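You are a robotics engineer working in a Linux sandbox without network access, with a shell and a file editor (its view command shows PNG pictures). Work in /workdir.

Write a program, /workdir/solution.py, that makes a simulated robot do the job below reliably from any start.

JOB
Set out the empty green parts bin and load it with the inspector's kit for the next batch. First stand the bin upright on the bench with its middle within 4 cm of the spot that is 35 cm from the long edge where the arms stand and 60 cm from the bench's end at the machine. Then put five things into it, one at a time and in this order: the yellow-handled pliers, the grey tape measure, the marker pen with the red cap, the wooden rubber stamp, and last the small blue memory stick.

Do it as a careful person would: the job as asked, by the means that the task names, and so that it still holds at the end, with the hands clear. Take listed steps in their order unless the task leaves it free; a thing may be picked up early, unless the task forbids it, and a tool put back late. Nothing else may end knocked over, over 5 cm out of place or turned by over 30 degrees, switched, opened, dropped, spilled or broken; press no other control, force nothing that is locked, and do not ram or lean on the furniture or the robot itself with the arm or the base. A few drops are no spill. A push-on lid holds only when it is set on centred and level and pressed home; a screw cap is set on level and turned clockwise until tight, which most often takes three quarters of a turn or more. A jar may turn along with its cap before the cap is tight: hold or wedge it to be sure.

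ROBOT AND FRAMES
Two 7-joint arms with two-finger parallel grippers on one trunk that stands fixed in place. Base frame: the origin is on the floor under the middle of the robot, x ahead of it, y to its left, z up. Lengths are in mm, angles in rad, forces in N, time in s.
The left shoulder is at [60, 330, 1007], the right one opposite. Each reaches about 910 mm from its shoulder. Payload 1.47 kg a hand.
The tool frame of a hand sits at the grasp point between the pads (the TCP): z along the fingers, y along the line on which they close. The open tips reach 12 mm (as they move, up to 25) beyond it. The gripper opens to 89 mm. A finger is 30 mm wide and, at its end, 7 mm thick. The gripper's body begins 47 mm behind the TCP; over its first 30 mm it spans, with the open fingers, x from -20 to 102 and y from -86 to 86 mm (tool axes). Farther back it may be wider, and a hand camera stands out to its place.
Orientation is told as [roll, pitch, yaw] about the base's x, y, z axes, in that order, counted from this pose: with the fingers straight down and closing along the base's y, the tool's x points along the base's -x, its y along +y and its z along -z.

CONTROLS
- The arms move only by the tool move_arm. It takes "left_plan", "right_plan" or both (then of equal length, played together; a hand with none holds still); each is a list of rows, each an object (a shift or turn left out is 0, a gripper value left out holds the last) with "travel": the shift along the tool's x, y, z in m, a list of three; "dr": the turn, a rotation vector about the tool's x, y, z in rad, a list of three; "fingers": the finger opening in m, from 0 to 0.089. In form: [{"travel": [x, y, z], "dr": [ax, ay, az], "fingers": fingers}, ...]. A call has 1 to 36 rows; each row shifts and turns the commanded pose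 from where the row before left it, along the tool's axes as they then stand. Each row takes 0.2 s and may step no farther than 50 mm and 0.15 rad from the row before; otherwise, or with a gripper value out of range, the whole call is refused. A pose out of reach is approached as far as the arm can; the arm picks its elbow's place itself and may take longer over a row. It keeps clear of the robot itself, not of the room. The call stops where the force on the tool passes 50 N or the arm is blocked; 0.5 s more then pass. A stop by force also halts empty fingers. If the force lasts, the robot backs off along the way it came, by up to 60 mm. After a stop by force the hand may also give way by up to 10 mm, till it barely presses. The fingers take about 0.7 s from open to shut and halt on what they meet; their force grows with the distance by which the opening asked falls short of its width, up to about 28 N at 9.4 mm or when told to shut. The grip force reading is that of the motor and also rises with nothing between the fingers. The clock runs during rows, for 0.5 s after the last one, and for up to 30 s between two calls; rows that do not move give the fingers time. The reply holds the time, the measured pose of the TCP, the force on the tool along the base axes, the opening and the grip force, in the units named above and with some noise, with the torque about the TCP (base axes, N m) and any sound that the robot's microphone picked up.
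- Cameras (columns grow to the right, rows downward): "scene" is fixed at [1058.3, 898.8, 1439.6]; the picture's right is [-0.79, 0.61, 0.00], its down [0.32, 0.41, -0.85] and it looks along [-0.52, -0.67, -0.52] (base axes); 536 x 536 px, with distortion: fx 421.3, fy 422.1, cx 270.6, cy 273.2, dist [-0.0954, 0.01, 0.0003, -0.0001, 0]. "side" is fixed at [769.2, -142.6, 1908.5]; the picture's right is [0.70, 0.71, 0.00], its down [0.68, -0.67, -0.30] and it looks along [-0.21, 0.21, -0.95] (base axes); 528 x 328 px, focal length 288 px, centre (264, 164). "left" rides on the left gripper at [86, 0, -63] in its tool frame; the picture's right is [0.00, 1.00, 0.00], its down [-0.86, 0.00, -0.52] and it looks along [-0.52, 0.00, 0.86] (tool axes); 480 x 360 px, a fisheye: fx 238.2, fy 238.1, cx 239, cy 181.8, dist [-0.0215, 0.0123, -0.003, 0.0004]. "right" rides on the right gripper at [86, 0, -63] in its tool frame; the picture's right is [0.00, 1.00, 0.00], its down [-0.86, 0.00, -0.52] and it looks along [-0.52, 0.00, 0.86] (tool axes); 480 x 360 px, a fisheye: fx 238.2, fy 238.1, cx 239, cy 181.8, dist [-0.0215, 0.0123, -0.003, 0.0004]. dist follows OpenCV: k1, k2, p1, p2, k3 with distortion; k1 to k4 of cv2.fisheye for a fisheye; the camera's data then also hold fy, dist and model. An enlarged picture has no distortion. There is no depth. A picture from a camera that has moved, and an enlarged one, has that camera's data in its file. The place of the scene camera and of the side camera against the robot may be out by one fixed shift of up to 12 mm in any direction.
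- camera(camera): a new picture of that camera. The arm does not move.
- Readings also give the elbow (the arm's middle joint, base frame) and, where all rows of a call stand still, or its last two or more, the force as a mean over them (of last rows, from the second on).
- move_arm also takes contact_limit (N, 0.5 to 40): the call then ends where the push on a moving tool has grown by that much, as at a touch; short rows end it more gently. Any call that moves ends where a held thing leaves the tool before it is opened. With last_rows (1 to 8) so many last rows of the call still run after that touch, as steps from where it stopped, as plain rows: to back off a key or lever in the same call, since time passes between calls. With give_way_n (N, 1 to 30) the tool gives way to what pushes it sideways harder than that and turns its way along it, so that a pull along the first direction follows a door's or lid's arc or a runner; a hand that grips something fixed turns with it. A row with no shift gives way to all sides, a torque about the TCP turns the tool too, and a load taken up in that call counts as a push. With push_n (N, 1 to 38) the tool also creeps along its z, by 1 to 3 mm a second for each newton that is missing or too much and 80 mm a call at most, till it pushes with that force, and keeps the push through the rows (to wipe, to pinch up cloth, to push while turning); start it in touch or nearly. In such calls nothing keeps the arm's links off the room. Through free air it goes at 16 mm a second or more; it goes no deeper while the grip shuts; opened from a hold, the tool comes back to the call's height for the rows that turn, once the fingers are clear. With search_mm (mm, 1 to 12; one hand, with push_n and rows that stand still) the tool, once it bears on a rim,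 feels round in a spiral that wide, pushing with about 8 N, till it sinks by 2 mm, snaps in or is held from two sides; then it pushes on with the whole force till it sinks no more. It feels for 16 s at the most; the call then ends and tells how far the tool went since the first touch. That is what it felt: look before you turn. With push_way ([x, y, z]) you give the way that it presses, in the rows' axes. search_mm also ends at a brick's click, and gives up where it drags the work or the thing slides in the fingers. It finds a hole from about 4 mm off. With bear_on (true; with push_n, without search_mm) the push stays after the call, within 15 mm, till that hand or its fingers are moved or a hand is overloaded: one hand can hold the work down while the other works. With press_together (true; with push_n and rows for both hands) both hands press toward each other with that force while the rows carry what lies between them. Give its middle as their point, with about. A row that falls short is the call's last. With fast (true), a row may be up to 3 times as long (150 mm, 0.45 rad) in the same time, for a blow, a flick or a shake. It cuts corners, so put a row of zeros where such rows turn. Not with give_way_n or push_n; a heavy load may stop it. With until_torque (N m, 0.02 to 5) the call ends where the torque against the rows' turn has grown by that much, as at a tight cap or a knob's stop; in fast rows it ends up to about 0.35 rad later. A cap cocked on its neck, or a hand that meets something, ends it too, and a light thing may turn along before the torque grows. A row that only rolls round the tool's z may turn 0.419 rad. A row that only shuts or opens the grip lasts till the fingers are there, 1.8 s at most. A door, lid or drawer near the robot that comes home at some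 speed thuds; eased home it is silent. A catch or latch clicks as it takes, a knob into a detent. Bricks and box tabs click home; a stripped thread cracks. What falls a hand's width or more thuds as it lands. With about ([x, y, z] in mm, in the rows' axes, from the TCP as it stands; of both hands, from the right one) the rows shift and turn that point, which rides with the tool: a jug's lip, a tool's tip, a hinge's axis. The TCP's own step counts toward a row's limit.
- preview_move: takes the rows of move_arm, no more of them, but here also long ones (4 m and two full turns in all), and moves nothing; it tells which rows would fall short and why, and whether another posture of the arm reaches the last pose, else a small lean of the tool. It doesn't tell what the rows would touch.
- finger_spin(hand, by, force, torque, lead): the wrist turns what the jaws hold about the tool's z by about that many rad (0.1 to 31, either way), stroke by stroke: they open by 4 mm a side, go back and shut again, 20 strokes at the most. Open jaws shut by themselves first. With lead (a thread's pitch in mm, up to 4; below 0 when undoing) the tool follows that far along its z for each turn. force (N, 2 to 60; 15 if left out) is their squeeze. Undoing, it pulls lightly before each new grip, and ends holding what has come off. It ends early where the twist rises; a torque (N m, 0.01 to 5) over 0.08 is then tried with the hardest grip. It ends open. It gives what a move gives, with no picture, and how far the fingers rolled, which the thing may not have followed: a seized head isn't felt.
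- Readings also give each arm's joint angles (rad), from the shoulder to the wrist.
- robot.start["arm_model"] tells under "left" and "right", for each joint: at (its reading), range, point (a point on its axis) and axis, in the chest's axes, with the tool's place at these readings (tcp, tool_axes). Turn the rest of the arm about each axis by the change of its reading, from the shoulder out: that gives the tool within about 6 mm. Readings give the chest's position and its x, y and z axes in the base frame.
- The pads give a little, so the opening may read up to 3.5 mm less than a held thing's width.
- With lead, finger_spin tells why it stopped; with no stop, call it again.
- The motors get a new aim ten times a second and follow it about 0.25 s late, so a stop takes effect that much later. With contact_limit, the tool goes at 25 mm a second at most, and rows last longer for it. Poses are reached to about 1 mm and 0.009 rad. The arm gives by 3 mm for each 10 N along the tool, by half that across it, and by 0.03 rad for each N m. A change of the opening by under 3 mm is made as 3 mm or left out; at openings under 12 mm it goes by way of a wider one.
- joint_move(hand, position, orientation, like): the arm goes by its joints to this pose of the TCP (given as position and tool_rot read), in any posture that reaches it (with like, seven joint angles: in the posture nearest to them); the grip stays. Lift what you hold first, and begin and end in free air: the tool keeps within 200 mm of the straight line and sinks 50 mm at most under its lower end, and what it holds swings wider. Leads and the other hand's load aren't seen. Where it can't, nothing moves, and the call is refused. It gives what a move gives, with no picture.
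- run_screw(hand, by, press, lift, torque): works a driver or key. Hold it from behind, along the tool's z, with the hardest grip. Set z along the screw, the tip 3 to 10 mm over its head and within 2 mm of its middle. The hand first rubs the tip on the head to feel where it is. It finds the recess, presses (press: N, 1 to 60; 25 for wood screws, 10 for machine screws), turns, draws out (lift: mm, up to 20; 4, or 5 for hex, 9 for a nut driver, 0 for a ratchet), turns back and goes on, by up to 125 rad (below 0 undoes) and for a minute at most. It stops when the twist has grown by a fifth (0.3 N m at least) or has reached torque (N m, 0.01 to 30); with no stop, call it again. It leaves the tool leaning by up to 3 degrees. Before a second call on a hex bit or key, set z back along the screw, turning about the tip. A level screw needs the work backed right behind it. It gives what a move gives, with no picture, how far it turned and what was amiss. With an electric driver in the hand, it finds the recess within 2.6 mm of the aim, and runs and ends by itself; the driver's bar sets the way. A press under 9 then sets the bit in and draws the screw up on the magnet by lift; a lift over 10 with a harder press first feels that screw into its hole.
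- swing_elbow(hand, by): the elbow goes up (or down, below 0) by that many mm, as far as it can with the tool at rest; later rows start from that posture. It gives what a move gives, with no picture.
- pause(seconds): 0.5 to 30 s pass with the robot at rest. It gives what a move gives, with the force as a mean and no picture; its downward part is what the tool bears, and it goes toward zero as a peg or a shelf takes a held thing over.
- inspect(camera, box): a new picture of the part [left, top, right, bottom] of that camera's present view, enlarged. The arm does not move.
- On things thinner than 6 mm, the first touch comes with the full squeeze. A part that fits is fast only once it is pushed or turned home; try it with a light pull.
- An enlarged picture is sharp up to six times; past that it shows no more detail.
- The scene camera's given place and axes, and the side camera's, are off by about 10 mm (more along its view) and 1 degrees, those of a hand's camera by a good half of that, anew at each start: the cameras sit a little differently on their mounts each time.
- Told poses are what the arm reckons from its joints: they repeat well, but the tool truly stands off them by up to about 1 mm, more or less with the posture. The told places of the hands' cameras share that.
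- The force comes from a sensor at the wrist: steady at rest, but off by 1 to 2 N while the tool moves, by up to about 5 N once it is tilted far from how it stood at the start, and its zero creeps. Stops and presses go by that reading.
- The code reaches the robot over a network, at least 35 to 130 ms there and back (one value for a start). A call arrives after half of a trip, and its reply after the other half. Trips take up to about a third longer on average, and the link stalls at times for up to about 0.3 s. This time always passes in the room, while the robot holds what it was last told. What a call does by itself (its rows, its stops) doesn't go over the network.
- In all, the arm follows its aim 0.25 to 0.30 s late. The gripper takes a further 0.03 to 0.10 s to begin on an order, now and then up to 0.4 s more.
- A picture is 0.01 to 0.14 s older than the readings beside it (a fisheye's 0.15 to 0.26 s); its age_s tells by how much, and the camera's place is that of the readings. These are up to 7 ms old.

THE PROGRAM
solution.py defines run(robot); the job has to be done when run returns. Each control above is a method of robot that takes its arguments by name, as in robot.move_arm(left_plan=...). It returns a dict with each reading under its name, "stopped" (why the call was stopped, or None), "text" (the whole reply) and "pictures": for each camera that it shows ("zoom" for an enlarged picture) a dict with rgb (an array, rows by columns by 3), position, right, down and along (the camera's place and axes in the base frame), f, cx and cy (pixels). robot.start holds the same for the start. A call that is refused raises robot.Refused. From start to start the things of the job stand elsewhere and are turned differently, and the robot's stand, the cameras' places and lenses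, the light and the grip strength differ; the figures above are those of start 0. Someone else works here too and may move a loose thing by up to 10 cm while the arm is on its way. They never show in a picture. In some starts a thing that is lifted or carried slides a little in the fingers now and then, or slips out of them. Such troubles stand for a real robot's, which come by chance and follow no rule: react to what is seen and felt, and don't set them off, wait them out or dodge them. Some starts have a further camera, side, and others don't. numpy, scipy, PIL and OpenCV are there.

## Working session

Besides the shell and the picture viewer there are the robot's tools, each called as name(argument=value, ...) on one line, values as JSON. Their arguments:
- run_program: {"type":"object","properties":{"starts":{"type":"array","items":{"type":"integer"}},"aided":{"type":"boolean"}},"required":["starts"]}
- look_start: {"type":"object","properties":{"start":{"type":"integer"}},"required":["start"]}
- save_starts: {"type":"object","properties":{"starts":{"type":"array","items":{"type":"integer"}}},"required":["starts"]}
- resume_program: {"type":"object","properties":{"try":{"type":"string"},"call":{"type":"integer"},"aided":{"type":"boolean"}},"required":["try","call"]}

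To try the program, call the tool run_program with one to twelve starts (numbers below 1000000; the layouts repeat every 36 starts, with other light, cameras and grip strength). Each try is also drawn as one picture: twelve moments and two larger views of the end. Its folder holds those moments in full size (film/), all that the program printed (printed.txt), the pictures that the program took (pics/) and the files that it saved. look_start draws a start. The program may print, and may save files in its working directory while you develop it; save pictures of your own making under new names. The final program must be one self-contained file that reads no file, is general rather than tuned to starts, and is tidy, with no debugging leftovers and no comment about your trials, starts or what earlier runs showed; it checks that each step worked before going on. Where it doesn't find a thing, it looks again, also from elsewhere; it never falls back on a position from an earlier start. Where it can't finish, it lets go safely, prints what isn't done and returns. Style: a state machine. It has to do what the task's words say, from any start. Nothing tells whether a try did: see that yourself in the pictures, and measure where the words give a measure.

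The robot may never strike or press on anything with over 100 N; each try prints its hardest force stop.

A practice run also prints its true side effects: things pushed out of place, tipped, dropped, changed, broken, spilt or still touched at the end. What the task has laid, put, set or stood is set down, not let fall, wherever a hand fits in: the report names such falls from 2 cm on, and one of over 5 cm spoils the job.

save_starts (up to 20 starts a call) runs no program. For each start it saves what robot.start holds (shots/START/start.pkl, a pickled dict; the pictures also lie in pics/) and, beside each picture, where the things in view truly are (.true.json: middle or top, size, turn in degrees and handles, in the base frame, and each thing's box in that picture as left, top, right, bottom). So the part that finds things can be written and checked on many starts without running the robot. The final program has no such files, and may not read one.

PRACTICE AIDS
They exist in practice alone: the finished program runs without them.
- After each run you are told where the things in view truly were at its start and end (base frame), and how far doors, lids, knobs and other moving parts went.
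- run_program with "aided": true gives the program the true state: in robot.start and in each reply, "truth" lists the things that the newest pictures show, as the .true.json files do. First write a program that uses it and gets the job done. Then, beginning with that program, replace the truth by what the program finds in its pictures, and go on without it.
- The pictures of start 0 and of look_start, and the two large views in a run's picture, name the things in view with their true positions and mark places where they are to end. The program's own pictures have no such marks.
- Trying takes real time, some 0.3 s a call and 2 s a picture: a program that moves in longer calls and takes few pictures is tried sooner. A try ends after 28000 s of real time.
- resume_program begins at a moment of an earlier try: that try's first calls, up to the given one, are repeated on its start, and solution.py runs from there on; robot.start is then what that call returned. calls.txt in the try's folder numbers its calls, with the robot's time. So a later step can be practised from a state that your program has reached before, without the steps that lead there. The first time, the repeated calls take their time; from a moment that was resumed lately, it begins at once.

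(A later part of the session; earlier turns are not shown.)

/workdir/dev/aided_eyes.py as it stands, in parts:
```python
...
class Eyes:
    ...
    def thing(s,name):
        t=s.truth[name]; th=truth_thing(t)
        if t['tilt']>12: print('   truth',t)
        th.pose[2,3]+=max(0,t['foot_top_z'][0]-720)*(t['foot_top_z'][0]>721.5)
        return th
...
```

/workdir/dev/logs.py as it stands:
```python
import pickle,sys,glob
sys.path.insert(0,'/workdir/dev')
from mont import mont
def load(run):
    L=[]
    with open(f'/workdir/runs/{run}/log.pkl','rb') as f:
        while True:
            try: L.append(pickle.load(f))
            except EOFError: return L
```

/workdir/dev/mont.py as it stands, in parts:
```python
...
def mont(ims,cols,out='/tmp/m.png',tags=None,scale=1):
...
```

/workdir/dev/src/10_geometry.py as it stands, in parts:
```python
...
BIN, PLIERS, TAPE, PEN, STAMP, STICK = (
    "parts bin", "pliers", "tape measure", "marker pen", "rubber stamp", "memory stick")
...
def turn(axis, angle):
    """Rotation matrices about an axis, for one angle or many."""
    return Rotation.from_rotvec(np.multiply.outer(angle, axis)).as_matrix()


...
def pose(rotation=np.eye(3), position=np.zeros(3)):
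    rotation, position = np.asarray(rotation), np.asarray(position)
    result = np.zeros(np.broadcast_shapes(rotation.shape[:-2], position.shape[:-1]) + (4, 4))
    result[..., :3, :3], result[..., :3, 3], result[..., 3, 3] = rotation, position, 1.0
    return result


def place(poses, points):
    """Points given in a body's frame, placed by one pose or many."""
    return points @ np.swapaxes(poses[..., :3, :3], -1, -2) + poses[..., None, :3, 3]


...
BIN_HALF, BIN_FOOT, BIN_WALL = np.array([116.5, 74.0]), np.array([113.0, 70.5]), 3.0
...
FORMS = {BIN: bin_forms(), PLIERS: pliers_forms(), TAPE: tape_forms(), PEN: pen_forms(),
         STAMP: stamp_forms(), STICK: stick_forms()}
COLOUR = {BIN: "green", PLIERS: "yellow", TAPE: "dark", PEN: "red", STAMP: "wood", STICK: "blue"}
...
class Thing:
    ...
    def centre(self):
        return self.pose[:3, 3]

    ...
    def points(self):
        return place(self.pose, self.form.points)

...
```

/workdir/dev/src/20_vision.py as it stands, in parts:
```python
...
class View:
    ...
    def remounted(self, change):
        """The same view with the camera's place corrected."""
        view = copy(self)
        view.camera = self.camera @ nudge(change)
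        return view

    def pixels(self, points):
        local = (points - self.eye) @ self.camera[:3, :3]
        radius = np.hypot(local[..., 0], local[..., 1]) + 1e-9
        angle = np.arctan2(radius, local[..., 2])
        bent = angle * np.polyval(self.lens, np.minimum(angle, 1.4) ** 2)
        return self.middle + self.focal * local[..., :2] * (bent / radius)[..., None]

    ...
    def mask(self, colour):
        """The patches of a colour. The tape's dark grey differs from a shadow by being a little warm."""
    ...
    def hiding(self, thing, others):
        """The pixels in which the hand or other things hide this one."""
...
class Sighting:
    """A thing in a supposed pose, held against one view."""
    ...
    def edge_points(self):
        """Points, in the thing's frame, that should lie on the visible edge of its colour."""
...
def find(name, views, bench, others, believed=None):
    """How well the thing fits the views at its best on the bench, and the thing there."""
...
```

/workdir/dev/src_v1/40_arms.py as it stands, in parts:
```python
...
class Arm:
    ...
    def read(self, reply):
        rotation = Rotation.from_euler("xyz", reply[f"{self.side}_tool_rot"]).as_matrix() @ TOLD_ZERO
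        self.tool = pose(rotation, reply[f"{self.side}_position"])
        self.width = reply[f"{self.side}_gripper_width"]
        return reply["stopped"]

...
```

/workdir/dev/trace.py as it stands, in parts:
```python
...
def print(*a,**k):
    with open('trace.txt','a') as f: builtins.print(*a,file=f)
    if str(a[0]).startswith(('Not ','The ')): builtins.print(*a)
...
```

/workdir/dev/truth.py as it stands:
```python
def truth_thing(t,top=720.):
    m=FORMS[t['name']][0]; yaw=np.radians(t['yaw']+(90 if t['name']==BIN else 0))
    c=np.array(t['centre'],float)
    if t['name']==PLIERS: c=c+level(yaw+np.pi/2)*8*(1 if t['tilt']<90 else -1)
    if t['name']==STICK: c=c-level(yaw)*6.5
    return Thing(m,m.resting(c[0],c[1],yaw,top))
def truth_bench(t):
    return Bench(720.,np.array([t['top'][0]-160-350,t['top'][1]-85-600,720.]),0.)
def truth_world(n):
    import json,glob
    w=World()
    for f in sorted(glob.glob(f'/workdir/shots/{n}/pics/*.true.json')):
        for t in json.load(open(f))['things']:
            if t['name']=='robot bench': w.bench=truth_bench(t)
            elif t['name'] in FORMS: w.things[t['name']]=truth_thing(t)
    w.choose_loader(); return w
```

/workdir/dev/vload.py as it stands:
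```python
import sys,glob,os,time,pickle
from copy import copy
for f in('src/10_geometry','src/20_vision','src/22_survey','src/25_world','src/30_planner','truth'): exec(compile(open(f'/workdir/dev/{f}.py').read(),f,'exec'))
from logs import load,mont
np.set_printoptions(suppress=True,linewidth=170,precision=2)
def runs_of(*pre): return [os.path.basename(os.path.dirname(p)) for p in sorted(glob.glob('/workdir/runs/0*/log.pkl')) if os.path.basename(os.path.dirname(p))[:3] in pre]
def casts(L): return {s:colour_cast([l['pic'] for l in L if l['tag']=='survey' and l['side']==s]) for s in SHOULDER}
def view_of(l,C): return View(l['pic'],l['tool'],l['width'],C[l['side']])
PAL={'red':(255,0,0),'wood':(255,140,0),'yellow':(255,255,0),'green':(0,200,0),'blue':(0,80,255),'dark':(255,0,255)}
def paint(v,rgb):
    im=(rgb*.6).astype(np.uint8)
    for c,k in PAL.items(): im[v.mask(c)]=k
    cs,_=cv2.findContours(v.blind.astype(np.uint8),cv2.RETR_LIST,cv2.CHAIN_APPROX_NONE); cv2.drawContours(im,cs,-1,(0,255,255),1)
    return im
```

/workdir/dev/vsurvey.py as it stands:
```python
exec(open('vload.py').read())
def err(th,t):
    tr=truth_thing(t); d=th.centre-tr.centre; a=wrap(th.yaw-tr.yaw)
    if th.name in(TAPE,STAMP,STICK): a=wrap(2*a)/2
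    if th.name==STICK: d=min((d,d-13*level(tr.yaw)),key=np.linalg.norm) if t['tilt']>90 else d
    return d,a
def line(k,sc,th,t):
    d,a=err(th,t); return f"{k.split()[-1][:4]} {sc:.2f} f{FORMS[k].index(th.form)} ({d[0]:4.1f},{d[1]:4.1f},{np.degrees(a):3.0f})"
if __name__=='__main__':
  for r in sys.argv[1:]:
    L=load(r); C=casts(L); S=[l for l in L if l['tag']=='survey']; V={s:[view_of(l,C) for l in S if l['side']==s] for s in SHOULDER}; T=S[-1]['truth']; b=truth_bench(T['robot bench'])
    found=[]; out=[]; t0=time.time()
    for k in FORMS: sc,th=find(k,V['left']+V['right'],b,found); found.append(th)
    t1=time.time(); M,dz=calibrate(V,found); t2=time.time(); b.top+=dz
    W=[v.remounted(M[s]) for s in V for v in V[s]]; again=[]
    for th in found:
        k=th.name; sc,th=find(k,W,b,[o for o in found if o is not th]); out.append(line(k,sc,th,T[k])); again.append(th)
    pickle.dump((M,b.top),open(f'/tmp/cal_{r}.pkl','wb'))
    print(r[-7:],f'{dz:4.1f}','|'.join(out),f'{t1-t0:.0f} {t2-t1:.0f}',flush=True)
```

```bash
cd /workdir/dev; cat > vlook.py <<'E'
__name__='x'; exec(open('vsurvey.py').read())
def overlay(v,rgb,th,others,size=200):
    s=Sighting(th,v,v.hiding(th,others)); px=v.pixels(th.points); c=(px.min(0)+px.max(0))/2; h=np.ptp(px,axis=0).max()*.7; k=size/2/h
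    M=np.array([[k,0,size/2-c[0]*k],[0,k,size/2-c[1]*k]]); im=cv2.warpAffine(rgb,M,(size,size),flags=cv2.INTER_CUBIC)
    im=(255*(im/255.)**.7).astype(np.uint8)
    m=cv2.warpAffine(v.mask(COLOUR[th.name]).astype(np.uint8)*255,M,(size,size))>127
    cv2.drawContours(im,cv2.findContours(m.astype(np.uint8),cv2.RETR_LIST,cv2.CHAIN_APPROX_NONE)[0],-1,(0,255,255),1)
    for p in (v.pixels(place(th.pose,s.edge_points()))-c)*k+size/2: cv2.circle(im,tuple(int(round(x)) for x in p),1,(255,0,255),-1)
    return im
def truth_all(l):
    out={}
    for k in FORMS:
        t=l['truth'][k]; th=truth_thing(t); th.pose[2,3]+=max(0,t['foot_top_z'][0]-720)*(t['foot_top_z'][0]>721.5); out[k]=th
    return out
res=[]
for r in sys.argv[2:]:
    L=load(r); C=casts(L); M,top=pickle.load(open(f'/tmp/cal_{r}.pkl','rb')); b=truth_bench(L[0]['truth'].get('robot bench') or L[11]['truth']['robot bench']); b.top=top; last=None
    for i,l in enumerate(L):
        k=l['name']
        if l['tag']!='look' or k not in l['fresh'] or l['truth'][k]['centre'][2]<700: continue
        key=(k,tuple(l['truth'][k]['centre']),tuple(l['tool'][:3,3].round(-1)))
        if key==last: continue
        last=key; v=view_of(l,C).remounted(M[l['side']]); T=truth_all(l); others=[T[o] for o in T if o!=k]
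        inbin=k!=BIN and (np.abs(place(np.linalg.inv(T[BIN].pose),T[k].centre[None])[0,:2])<BIN_FOOT).all()
        bb=replace(b,top=b.top+T[k].points[:,2].min()-720)
        sc,th=find(k,[v],bb,others)
        if th is None: res.append(dict(r=r,i=i,k=k,inbin=inbin,sc=0,d=np.ones(3)*99,a=0,f=0,im=l['pic']['rgb'][::2,::2],tilt=0)); continue
        d,a=err(th,l['truth'][k]); res.append(dict(r=r,i=i,k=k,inbin=inbin,sc=sc,d=turn(Z,-T[k].yaw)@d,a=a,f=FORMS[k].index(th.form),im=overlay(v,l['pic']['rgb'],th,others),tilt=l['truth'][k]['tilt']))
pickle.dump(res,open(sys.argv[1],'wb'))
E
cat > vrep.py <<'E'
exec(open('vload.py').read())
res=pickle.load(open('/tmp/l1.pkl','rb'))+pickle.load(open('/tmp/l2.pkl','rb'))
bad=[]
for k in FORMS:
  for inbin in(False,True):
    R=[x for x in res if x['k']==k and x['inbin']==inbin]
    if not R: continue
    D=np.array([[*x['d'][:2],np.degrees(x['a'])] for x in R]); sc=np.array([x['sc'] for x in R]); ok=(np.hypot(D[:,0],D[:,1])<6)&(abs(D[:,2])<6)&np.array([x['f']==0 for x in R])
    print(k,inbin,len(R),'bad',(~ok).sum(),'mean',D[ok].mean(0),'sd',D[ok].std(0),'score',np.percentile(sc,[0,10,50]))
    bad+=[x for x,o in zip(R,ok) if not o]
if len(sys.argv)>1: bad=[x for k in FORMS for x in [y for y in res if y['k']==k and not y['inbin']][::5][:7]]
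print(len(bad)); bad=bad[:42]
for x in bad: cv2.putText(x['im'],f"{x['sc']:.2f} f{x['f']} {x['d'][0]:.0f},{x['d'][1]:.0f},{np.degrees(x['a']):.0f} t{x['tilt']}",(3,195),0,.45,(255,255,0),1)
mont([x['im'] for x in bad],7,tags=[f"{x['r'][:3]}_{x['r'][9:]}:{x['i']}" for x in bad])
E
cat > vl.sh <<'E'
export OMP_NUM_THREADS=1; cd /workdir/dev
R=($(python -c "
exec(open('vload.py').read()); print(*runs_of(*'${1:-007 008 011}'.split()))")); n=$((${#R[@]}*5/9))
python vlook.py /tmp/l1.pkl ${R[@]:0:$n} & python vlook.py /tmp/l2.pkl ${R[@]:$n}; wait
E
time bash vl.sh; python vrep.py 1
```

```text
parts bin False 144 bad 2 mean [-1.03 -0.53  0.03] sd [1.93 1.83 0.6 ] score [0.56 0.84 0.9 ]
pliers False 120 bad 16 mean [ 2.3   0.31 -0.11] sd [1.42 1.18 0.36] score [0.44 0.79 0.84]
pliers True 12 bad 4 mean [ 2.96  0.45 -0.03] sd [1.04 0.94 0.51] score [0.75 0.76 0.84]
tape measure False 55 bad 2 mean [-1.05 -0.09  0.22] sd [1.38 1.09 0.65] score [0.63 0.73 0.86]
tape measure True 12 bad 3 mean [1.44 0.88 0.12] sd [2.42 1.24 0.64] score [0.67 0.71 0.77]
marker pen False 23 bad 1 mean [ 0.34  1.22 -0.4 ] sd [1.77 1.55 0.37] score [0.19 0.78 0.86]
marker pen True 12 bad 6 mean [-0.56  0.58 -0.24] sd [2.12 1.37 0.59] score [0.62 0.65 0.81]
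rubber stamp False 14 bad 0 mean [ 0.1   0.09 -0.26] sd [1.22 1.72 0.88] score [0.86 0.87 0.9 ]
rubber stamp True 12 bad 0 mean [ 0.01 -0.23  0.6 ] sd [2.04 2.54 1.62] score [0.6  0.66 0.71]
memory stick False 75 bad 0 mean [-0.43 -0.11 -0.07] sd [1.75 1.14 0.68] score [0.73 0.85 0.91]
memory stick True 11 bad 4 mean [-0.55 -1.57 -0.98] sd [2.27 1.74 2.02] score [0.48 0.53 0.84]
36
real	1m38.877s
user	2m37.639s
sys	0m1.268s
```

View /tmp/m.png

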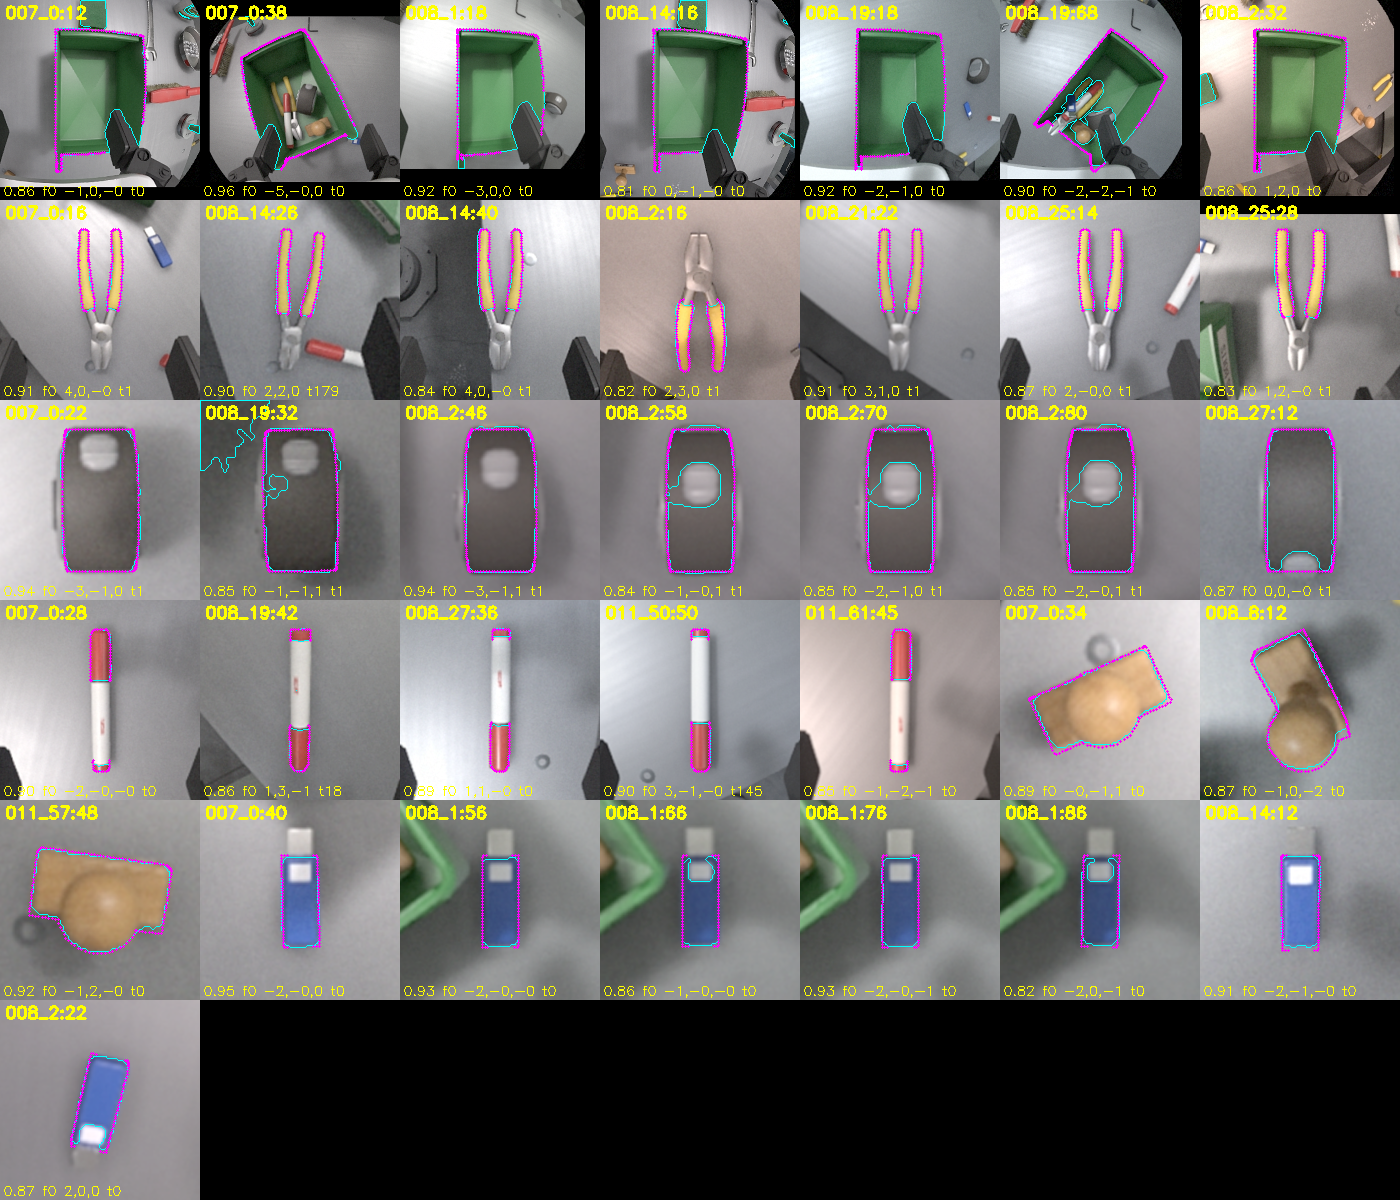

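```bash
cd /workdir/dev; python vrep.py >/dev/null
```

```text
(no output)
```

View /tmp/m.png

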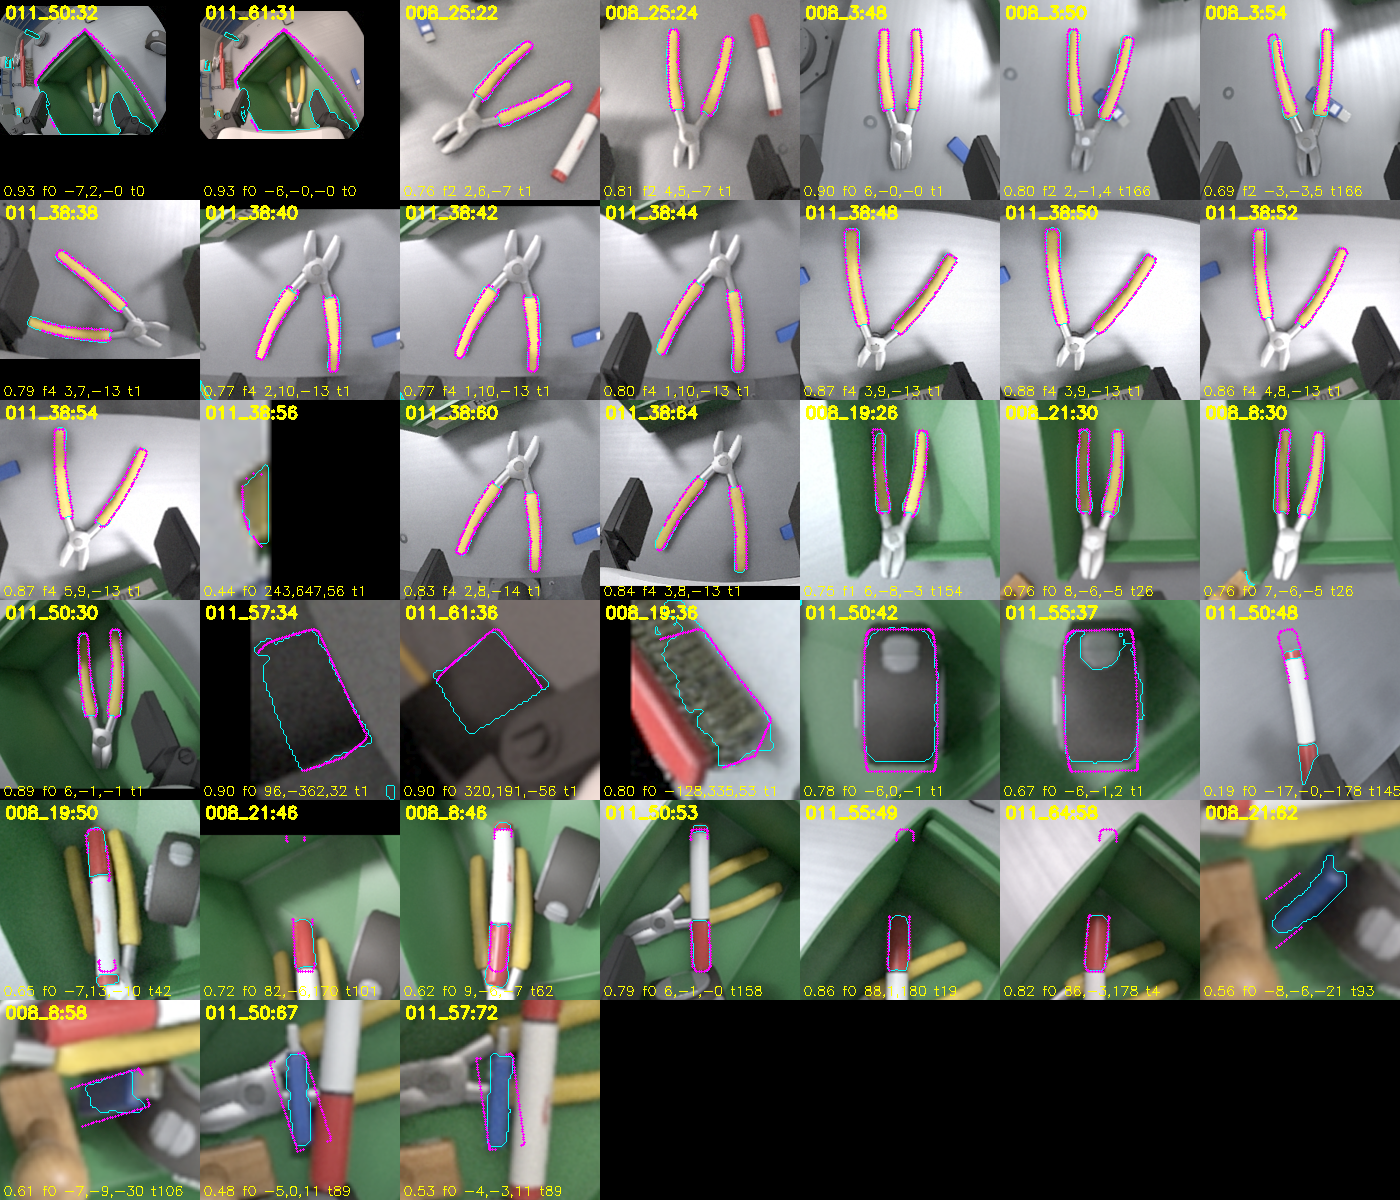

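```bash
cd /workdir/dev; ls -la . src; wc -l src/*.py; cat build.sh; cat src/00*.py 2>/dev/null; cat src/10_geometry.py
```

```text
.:
total 112
drwxr-xr-x 4 agent agent 4096 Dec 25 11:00 .
drwxr-xr-x 8 agent agent 4096 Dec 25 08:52 ..
-rw-r--r-- 1 agent agent 3534 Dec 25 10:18 aided_eyes.py
-rw-r--r-- 1 agent agent 2126 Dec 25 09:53 arr.py
-rwxr-xr-x 1 agent agent  255 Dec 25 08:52 build.sh
-rw-r--r-- 1 agent agent 2141 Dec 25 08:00 cam.py
-rw-r--r-- 1 agent agent 2113 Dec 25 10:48 colstat.py
-rw-r--r-- 1 agent agent 1012 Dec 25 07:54 e1.py
-rw-r--r-- 1 agent agent 1352 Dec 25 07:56 e2.py
-rw-r--r-- 1 agent agent 1550 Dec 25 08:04 e3.py
-rw-r--r-- 1 agent agent 2680 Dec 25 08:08 e4.py
-rw-r--r-- 1 agent agent 2199 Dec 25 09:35 e5.py
-rw-r--r-- 1 agent agent 1422 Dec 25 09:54 e6.py
-rw-r--r-- 1 agent agent  132 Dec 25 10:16 ed.py
-rw-r--r-- 1 agent agent 2392 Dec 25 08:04 expl_common.py
-rw-r--r-- 1 agent agent 2925 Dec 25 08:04 kin.py
-rw-r--r-- 1 agent agent  260 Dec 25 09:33 logs.py
-rw-r--r-- 1 agent agent  851 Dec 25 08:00 mont.py
-rw-r--r-- 1 agent agent 1035 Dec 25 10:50 simplan.py
drwxr-xr-x 2 agent agent 4096 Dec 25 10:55 src
drwxr-xr-x 2 agent agent 4096 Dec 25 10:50 src_v1
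-rw-r--r-- 1 agent agent 2439 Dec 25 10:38 trace.py
-rw-r--r-- 1 agent agent  761 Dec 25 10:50 truth.py
-rw-r--r-- 1 agent agent  248 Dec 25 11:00 vl.sh
-rw-r--r-- 1 agent agent 1020 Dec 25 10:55 vload.py
-rw-r--r-- 1 agent agent 2077 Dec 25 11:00 vlook.py
-rw-r--r-- 1 agent agent  971 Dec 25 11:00 vrep.py
-rw-r--r-- 1 agent agent 1194 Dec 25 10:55 vsurvey.py

src:
total 80
drwxr-xr-x 2 agent agent  4096 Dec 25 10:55 .
drwxr-xr-x 4 agent agent  4096 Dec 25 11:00 ..
-rw-r--r-- 1 agent agent 15892 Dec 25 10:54 10_geometry.py
-rw-r--r-- 1 agent agent 14792 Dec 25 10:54 20_vision.py
-rw-r--r-- 1 agent agent  1136 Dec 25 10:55 22_survey.py
-rw-r--r-- 1 agent agent  4521 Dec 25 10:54 25_world.py
-rw-r--r-- 1 agent agent 16054 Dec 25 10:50 30_planner.py
-rw-r--r-- 1 agent agent  3460 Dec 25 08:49 40_arms.py
-rw-r--r-- 1 agent agent  7900 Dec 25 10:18 60_job.py
  383 src/10_geometry.py
  288 src/20_vision.py
   20 src/22_survey.py
  100 src/25_world.py
  311 src/30_planner.py
   77 src/40_arms.py
  213 src/60_job.py
 1392 total
#!/bin/bash
cd /workdir/dev
case $1 in
aided) cat src/10_geometry.py src/25_world.py src/30_planner.py src/40_arms.py truth.py cam.py aided_eyes.py src/60_job.py trace.py > ../solution.py;;
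esac
python -m py_compile ../solution.py && wc -l ../solution.py
"""Stand the green parts bin on its spot and load it with the inspector's kit.

The hand cameras measure the bench and fit shape models to the things. A planner picks, for each
carry, a grip and a place that are in reach and clear, by way of a rest on the bench where one
carry can't do it. A state machine runs the carries and checks each of them.
Lengths are in mm, angles in rad, and poses are 4 x 4 matrices in the base frame.
"""
from copy import copy
from dataclasses import dataclass, field, replace
from enum import Enum, auto
from functools import lru_cache
from itertools import product

import cv2
import numpy as np
from scipy.ndimage import map_coordinates, maximum_filter1d
from scipy.optimize import least_squares
from scipy.spatial.transform import Rotation

# ---------------------------------------------------------------- the job

BIN, PLIERS, TAPE, PEN, STAMP, STICK = (
    "parts bin", "pliers", "tape measure", "marker pen", "rubber stamp", "memory stick")
KIT = (PLIERS, TAPE, PEN, STAMP, STICK)
SPOT_FROM_EDGE, SPOT_FROM_END, SPOT_TOLERANCE = 350.0, 600.0, 40.0

# ---------------------------------------------------------------- poses

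X, Y, Z = np.eye(3)
FINGERS_DOWN = np.diag([1.0, -1.0, -1.0])  # tool x ahead
TOLD_ZERO = np.diag([-1.0, 1.0, -1.0])  # the tool's axes at a told orientation of zero


def unit(v):
    return v / np.linalg.norm(v, axis=-1, keepdims=True)


def wrap(angle):
    return (angle + np.pi) % (2 * np.pi) - np.pi


def turn(axis, angle):
    """Rotation matrices about an axis, for one angle or many."""
    return Rotation.from_rotvec(np.multiply.outer(angle, axis)).as_matrix()


def vector(x, y, z):
    return np.stack(np.broadcast_arrays(x, y, z), -1).astype(float)


def pose(rotation=np.eye(3), position=np.zeros(3)):
    rotation, position = np.asarray(rotation), np.asarray(position)
    result = np.zeros(np.broadcast_shapes(rotation.shape[:-2], position.shape[:-1]) + (4, 4))
    result[..., :3, :3], result[..., :3, 3], result[..., 3, 3] = rotation, position, 1.0
    return result


def place(poses, points):
    """Points given in a body's frame, placed by one pose or many."""
    return points @ np.swapaxes(poses[..., :3, :3], -1, -2) + poses[..., None, :3, 3]


def raised(poses, height):
    return pose(position=vector(0, 0, height)) @ poses


def heading(direction):
    return np.arctan2(direction[..., 1], direction[..., 0])


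def level(angle):
    """The level direction with this heading."""
    return vector(np.cos(angle), np.sin(angle), 0)


# ---------------------------------------------------------------- shapes

def outline(corners, step=7.0, closed=True):
    """Points along the lines that join the corners."""
    corners = np.asarray(corners, float)
    ends = np.roll(corners, -1, 0) if closed else corners[1:]
    lines = [np.linspace(a, b, int(np.linalg.norm(b - a) / step) + 2) for a, b in zip(corners, ends)]
    return np.unique(np.vstack(lines).round(2), axis=0)


def loft(*rings, step=7.0):
    """Points on the edges of the solid that runs through these rings of corners."""
    lines = [outline(ring, step) for ring in rings]
    lines += [outline(line, step, closed=False) for line in zip(*rings)]
    return np.unique(np.vstack(lines), axis=0)


def rectangle(x, y, z):
    return [(x[0], y[0], z), (x[1], y[0], z), (x[1], y[1], z), (x[0], y[1], z)]


def block(x, y, z, step=7.0):
    return loft(rectangle(x, y, z[0]), rectangle(x, y, z[1]), step=step)


def ring(axis, centre, radius, count=12):
    """Corners of a circle about the x or z axis."""
    return turn(axis, np.arange(count) * 2 * np.pi / count) @ (Y * radius) + centre


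def rod(*sections):
    """A round body along x; each section is (x, y, radius)."""
    return loft(*[ring(X, (x, y, 0), radius) for x, y, radius in sections], step=12.0)


def lathed(*sections):
    """A round body along z; each section is (z, radius)."""
    return loft(*[ring(Z, (0, 0, z), radius, 16) for z, radius in sections], step=12.0)


def mirrored(points):
    return points * (1, -1, 1)


@dataclass(frozen=True)
class Grip:
    """Where the pads close on a thing, in the thing's frame."""
    point: tuple
    axis: tuple  # the line on which the fingers close
    width: float
    low: float  # height of the pads' lowest corner over the support
    slide: float  # how far the grip may shift along the thing
    gap: float = 22.0  # opening beyond the width on the way down
    round: bool = False  # any level closing line will do
    risk: float = 0.0  # the cost of choosing it
    twist: float = 0.0  # the closing fingers turn the thing by this much


@dataclass(eq=False)
class Form:
    """One way in which a thing is found on a level top: its convex parts and how it is gripped."""
    name: str
    coloured: list  # the parts in the colour that it is known by
    plain: list
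    grips: tuple
    rotation: np.ndarray = field(default_factory=lambda: np.eye(3))
    ajar: bool = False  # it has to be pinched shut before it is carried

    def __post_init__(self):
        self.points = np.vstack(self.coloured + self.plain)
        self.length = np.ptp(self.points, axis=0).max()

    def resting(self, x, y, yaw, support):
        """Its pose when it rests on a top of that height."""
        height = support - (self.points @ self.rotation[2]).min()
        return pose(turn(Z, yaw) @ self.rotation, vector(x, y, height))


# The bin's x runs from its low front to its back.
BIN_HALF, BIN_FOOT, BIN_WALL = np.array([116.5, 74.0]), np.array([113.0, 70.5]), 3.0
BIN_HEIGHT, BIN_LIP, BIN_MOUTH = 125.0, 67.0, 65.0
PLIERS_HINGE = np.array([42.0, 0.0, 0.0])


def bin_forms():
    (a, b), (foot_a, foot_b), top, wall = BIN_HALF, BIN_FOOT, BIN_HEIGHT / 2, BIN_WALL
    lip_a = foot_a + (a - foot_a) * BIN_LIP / BIN_HEIGHT

    def slab(x_foot, y_foot, x_top, y_top, z_top=top):
        return loft(rectangle(x_foot, y_foot, -top), rectangle(x_top, y_top, z_top), step=12.0)

    side = slab((-foot_a, foot_a), (foot_b - wall, foot_b), (-a, a), (b - wall, b))
    post = slab((-foot_a, wall - foot_a), (BIN_MOUTH, foot_b), (-a, wall - a), (BIN_MOUTH, b))
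    back = slab((foot_a - wall, foot_a), (-foot_b, foot_b), (a - wall, a), (-b, b))
    lip = slab((-foot_a, wall - foot_a), (-foot_b, foot_b), (-lip_a, wall - lip_a), (-foot_b, foot_b),
               BIN_LIP - top)
    floor = slab((-foot_a, foot_a), (-foot_b, foot_b), (-foot_a, foot_a), (-foot_b, foot_b), wall - top)
    grips = (Grip((0, b - 2, top), Y, wall, 92, 35), Grip((0, 2 - b, top), Y, wall, 92, 35),
             Grip((a - 2, 0, top), X, wall, 90, 12, risk=6))
    return [Form(BIN, [side, mirrored(side), post, mirrored(post), back, lip, floor], [], grips)]


def pliers_forms():
    tail = rod((-87, 20.5, 4.5), (-84, 20.5, 6.0), (-45, 20.5, 6.3))
    neck = rod((-45, 20.5, 6.3), (-15, 18, 7.0), (8, 14.5, 7.4), (15, 14, 6.3))
    shank = rod((15, 13, 5), (31, 7, 5))
    jaw = block((31, 68), (-12.5, 0), (-7.5, 7.5))
    nose = block((68, 87), (-9, 0), (-6, 6))
    by_handles, by_jaws = Grip((-10, 0, 0), Y, 50, 1.5, 9), Grip((66, 0, 0), Y, 24, 2, 3, gap=50)

    def spread(angle):
        half = [(part - PLIERS_HINGE) @ turn(Z, angle) + PLIERS_HINGE for part in (tail, neck, shank, jaw, nose)]
        both = [side for part in half for side in (part, mirrored(part))]
        return Form(PLIERS, both[:4], both[4:], (by_jaws if angle else by_handles,), ajar=angle > 0)

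    return [spread(angle) for angle in np.linspace(0, 0.36, 7)]


def tape_forms():
    arc = [(34 * np.cos(angle), 33.5 * np.sin(angle)) for angle in np.linspace(0, np.pi, 13)]
    profile = arc + [(-35.5, -30), (-33, -33.5), (33, -33.5), (35.5, -30)]
    case = loft(*[[(x, y, z) for x, z in profile] for y in (-15.5, 15.5)], step=10.0)
    by_faces = Grip((0, 0, 5), Y, 32, 38, 12)
    askew = [replace(by_faces, low=28, gap=45, risk=7, twist=twist) for twist in (0.45, -0.45)]
    return [Form(TAPE, [case], [], (by_faces, *askew, Grip((0, 0, -8), X, 71, 10, 2, risk=3))),
            Form(TAPE, [case], [], (Grip((0, 0, 0), Z, 67, 8, 3), Grip((0, 0, -5), X, 70, 8, 3)), turn(X, np.pi / 2))]


def pen_forms():
    cap = rod((20, 0, 9), (63, 0, 9), (67.5, 0, 6.5))
    end = rod((-67.5, 0, 8), (-59, 0, 8.3))
    barrel = rod((-59, 0, 8.5), (20, 0, 8.5))
    return [Form(PEN, [cap, end], [barrel], (Grip((0, 0, 0), Y, 17, 2, 30),))]


def stamp_forms():
    foot = block((-31, 31), (-15, 15), (-39, -19))
    neck = lathed((-19, 8), (-2, 7))
    knob = lathed((-2, 7), (8, 10), (17, 14.5), (25, 16), (32, 13.5), (37, 8), (39, 2))
    parts = [foot, neck, knob]
    on_side = (Grip((24, 0, -29), Z, 20, 6, 3), Grip((-24, 0, -29), Z, 20, 6, 3), Grip((0, 0, 22), X, 32, 3, 2))
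    return [Form(STAMP, parts, [], (Grip((0, 0, 24), Y, 32, 51, 0, round=True),)),
            Form(STAMP, parts, [], on_side, turn(X, np.pi / 2)),
            Form(STAMP, parts, [], (Grip((0, 0, -25), Y, 30, 12, 4),), turn(Y, np.radians(109)))]


def stick_forms():
    """Its colour doesn't tell at which end the plug is, so there is room for one at each."""
    body = block((-22.5, 22.5), (-8.7, 8.7), (-4.5, 4.5))
    plug = block((22.5, 35.5), (-6, 6), (-2.3, 2.3))
    grips = (Grip((0, 0, 0), Y, 18, 1.5, 9), Grip((0, 0, 0), X, 58, 1.5, 1, gap=31, risk=3))
    return [Form(STICK, [body], [plug, -plug], grips)]


# The first form of each thing is the one in which it is set down.
FORMS = {BIN: bin_forms(), PLIERS: pliers_forms(), TAPE: tape_forms(), PEN: pen_forms(),
         STAMP: stamp_forms(), STICK: stick_forms()}
COLOUR = {BIN: "green", PLIERS: "yellow", TAPE: "dark", PEN: "red", STAMP: "wood", STICK: "blue"}
WEIGHT = {BIN: 3.3, PLIERS: 2.1, TAPE: 2.0, PEN: 0.3, STAMP: 0.5, STICK: 0.1}  # N
STANDING = (TAPE, STAMP)  # these topple if they are set down askew


@dataclass
class Thing:
    form: Form
    pose: np.ndarray

    @property
    def name(self):
        return self.form.name

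    @property
    def centre(self):
        return self.pose[:3, 3]

    @property
    def yaw(self):
        return heading(self.pose[:3, :3] @ self.form.rotation[0])

    @property
    def points(self):
        return place(self.pose, self.form.points)

    @property
    def parts(self):
        return [place(self.pose, part) for part in self.form.coloured + self.form.plain]

    @property
    def solid(self):
        """The parts that a hand must keep clear of: all but the bin's floor."""
        return self.parts[:-1] if self.name == BIN else self.parts

    def at(self, new_pose):
        return Thing(self.form, new_pose)


# ---------------------------------------------------------------- the arms

SHOULDER = {"left": np.array([60.0, 330.0, 1007.0]), "right": np.array([60.0, -330.0, 1007.0])}
WRIST_BACK, WRIST_OFFSET, WRIST_REACH, WRIST_NEAREST, WRIST_RADIUS = 247.0, 76.0, 647.0, 290.0, 55.0
SPIN_LIMIT = 2.85
FULL_OPEN, PAD_HALF, PAD_LENGTH = 89.0, 15.5, 40.0
CAMERA_PLACE, CAMERA_LEAN = np.array([86.0, 0.0, -63.0]), 0.542
PALM_EDGE = np.array([[22.0, -30.0, -47.0], [22.0, 30.0, -47.0]])


def link_angle(opening):
    return np.arcsin((opening / 2 - 9) / 55)


def tip_depth(opening):
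    """How far the finger tips reach beyond the TCP."""
    return 55 * np.cos(link_angle(opening)) - 29.6


@lru_cache(maxsize=None)
def hand_parts(opening):
    """Convex parts of the hand in the tool frame; the first two are the pads."""
    half, tip, angle = opening / 2, tip_depth(opening), link_angle(opening)

    def knuckle(radius, lead):
        return 35 + radius * np.sin(angle + lead), -91 + radius * np.cos(angle + lead)

    def section(z, x, y):
        return [(sx * a, sy * b, z) for sx, sy, order in ((1, 1, 1), (-1, 1, -1), (-1, -1, 1), (1, -1, -1))
                for a, b in ((x, y - 12), (x - 9, y))[::order]]

    pad = block((-PAD_HALF, PAD_HALF), (half, half + 7), (tip - PAD_LENGTH, tip), 10.0)
    backing = block((-8, 8), (half + 7, half + 14), (tip - PAD_LENGTH, tip - 8), 10.0)
    side_view = [(half + 4, tip - 42), (half + 17, tip - 42), knuckle(60, 0.1), knuckle(56.5, 0.49), (45, -85), (14, -70)]
    linkage = loft(*[[(x, y, z) for y, z in side_view] for x in (-8, 8)], step=9.0)
    body = loft(section(-47, 22, 46), section(-55, 25, 52), section(-100, 31, 51), section(-147, 38, 46), step=10.0)
    flange = loft(ring(Z, (0, 0, -150), 40, 10), ring(Z, (0, 0, -290), 42, 10), step=30.0)
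    camera = block((75, 109), (-12, 12), (-98, -65), 12.0)
    bracket = outline([(35, 0, -118), (80, 0, -88), (35, 0, -125)], 12.0)
    back_box = block((-57, -34), (-16, 16), (-119, -82), 10.0)
    return [pad, mirrored(pad), backing, mirrored(backing), linkage, mirrored(linkage), body, flange,
            camera, bracket, back_box]


@lru_cache(maxsize=None)
def hand_points(opening):
    return np.vstack(hand_parts(opening))


def wrist_of(side, tools):
    """Where the wrist joint stands when the arm reaches out for these tool poses."""
    along = tools[..., :3, 2]
    back = tools[..., :3, 3] - WRIST_BACK * along
    out = back - SHOULDER[side]
    return back - WRIST_OFFSET * unit(out - along * (out * along).sum(-1, keepdims=True))


def reach_left(side, tools):
    """How far the wrist is from the end of its reach."""
    distance = np.linalg.norm(wrist_of(side, tools) - SHOULDER[side], axis=-1)
    return np.minimum(WRIST_REACH - distance, distance - WRIST_NEAREST)


def lean_and_spin(side, tools):
    """The tool's lean from straight down (a rotation vector) and its spin from 'camera outward'."""
    along = tools[..., :3, 2]
    axis = np.cross(-Z, along)
    sine = np.linalg.norm(axis, axis=-1, keepdims=True) + 1e-9
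    lean = axis / sine * np.arctan2(sine, -along[..., 2:])
    upright = np.swapaxes(Rotation.from_rotvec(lean).as_matrix(), -1, -2) @ tools[..., :3, :3]
    return lean, wrap(heading(upright[..., 0]) - heading(tools[..., :3, 3] - SHOULDER[side]))


def tool_pose(side, position, lean, spin):
    yaw = heading(position - SHOULDER[side]) + spin
    return pose(Rotation.from_rotvec(lean).as_matrix() @ turn(Z, yaw) @ FINGERS_DOWN, position)


def within_reach(side, tools):
    """The poses, drawn in toward the shoulder where they are out of reach."""
    for _ in range(4):
        out = wrist_of(side, tools) - SHOULDER[side]
        excess = np.maximum(np.linalg.norm(out, axis=-1, keepdims=True) - WRIST_REACH + 2, 0)
        tools = pose(position=-excess * unit(out * (1, 1, 0))) @ tools
    return tools


class Obstacles:
    """Things as upright prisms, so that what is clear of them can also rise straight up."""

    def __init__(self, parts):
        rows = []
        for part in parts:
            (x, y), (length, width), angle = cv2.minAreaRect(part[:, :2].astype(np.float32))
            rows.append((x, y, np.cos(np.radians(angle)), np.sin(np.radians(angle)), length / 2, width / 2, part[:, 2].max()))
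        self.prisms = np.array(rows, np.float32).reshape(-1, 7)

    def clearance(self, points, far=40.0):
        """The least distance of each set of points from the prisms: below 0 inside, at most `far`."""
        x, y, z = (np.ascontiguousarray(points[..., i], np.float32) for i in range(3))
        least = np.full(x.shape[:-1], far)
        lowest = z.reshape(-1, z.shape[-1]).min(0)
        for cx, cy, cos, sin, length, width, top in self.prisms:
            low = lowest < top + far
            span = np.hypot(length, width) + far
            if not low.any() or cx + span < x.min() or cx - span > x.max() or cy + span < y.min() or cy - span > y.max():
                continue
            dx, dy = x[..., low] - cx, y[..., low] - cy
            a, b, c = np.abs(dx * cos + dy * sin) - length, np.abs(dy * cos - dx * sin) - width, z[..., low] - top
            outside = np.sqrt(np.maximum(a, 0) ** 2 + np.maximum(b, 0) ** 2 + np.maximum(c, 0) ** 2)
            least = np.minimum(least, (outside + np.minimum(np.maximum(np.maximum(a, b), c), 0)).min(-1))
        return least
```

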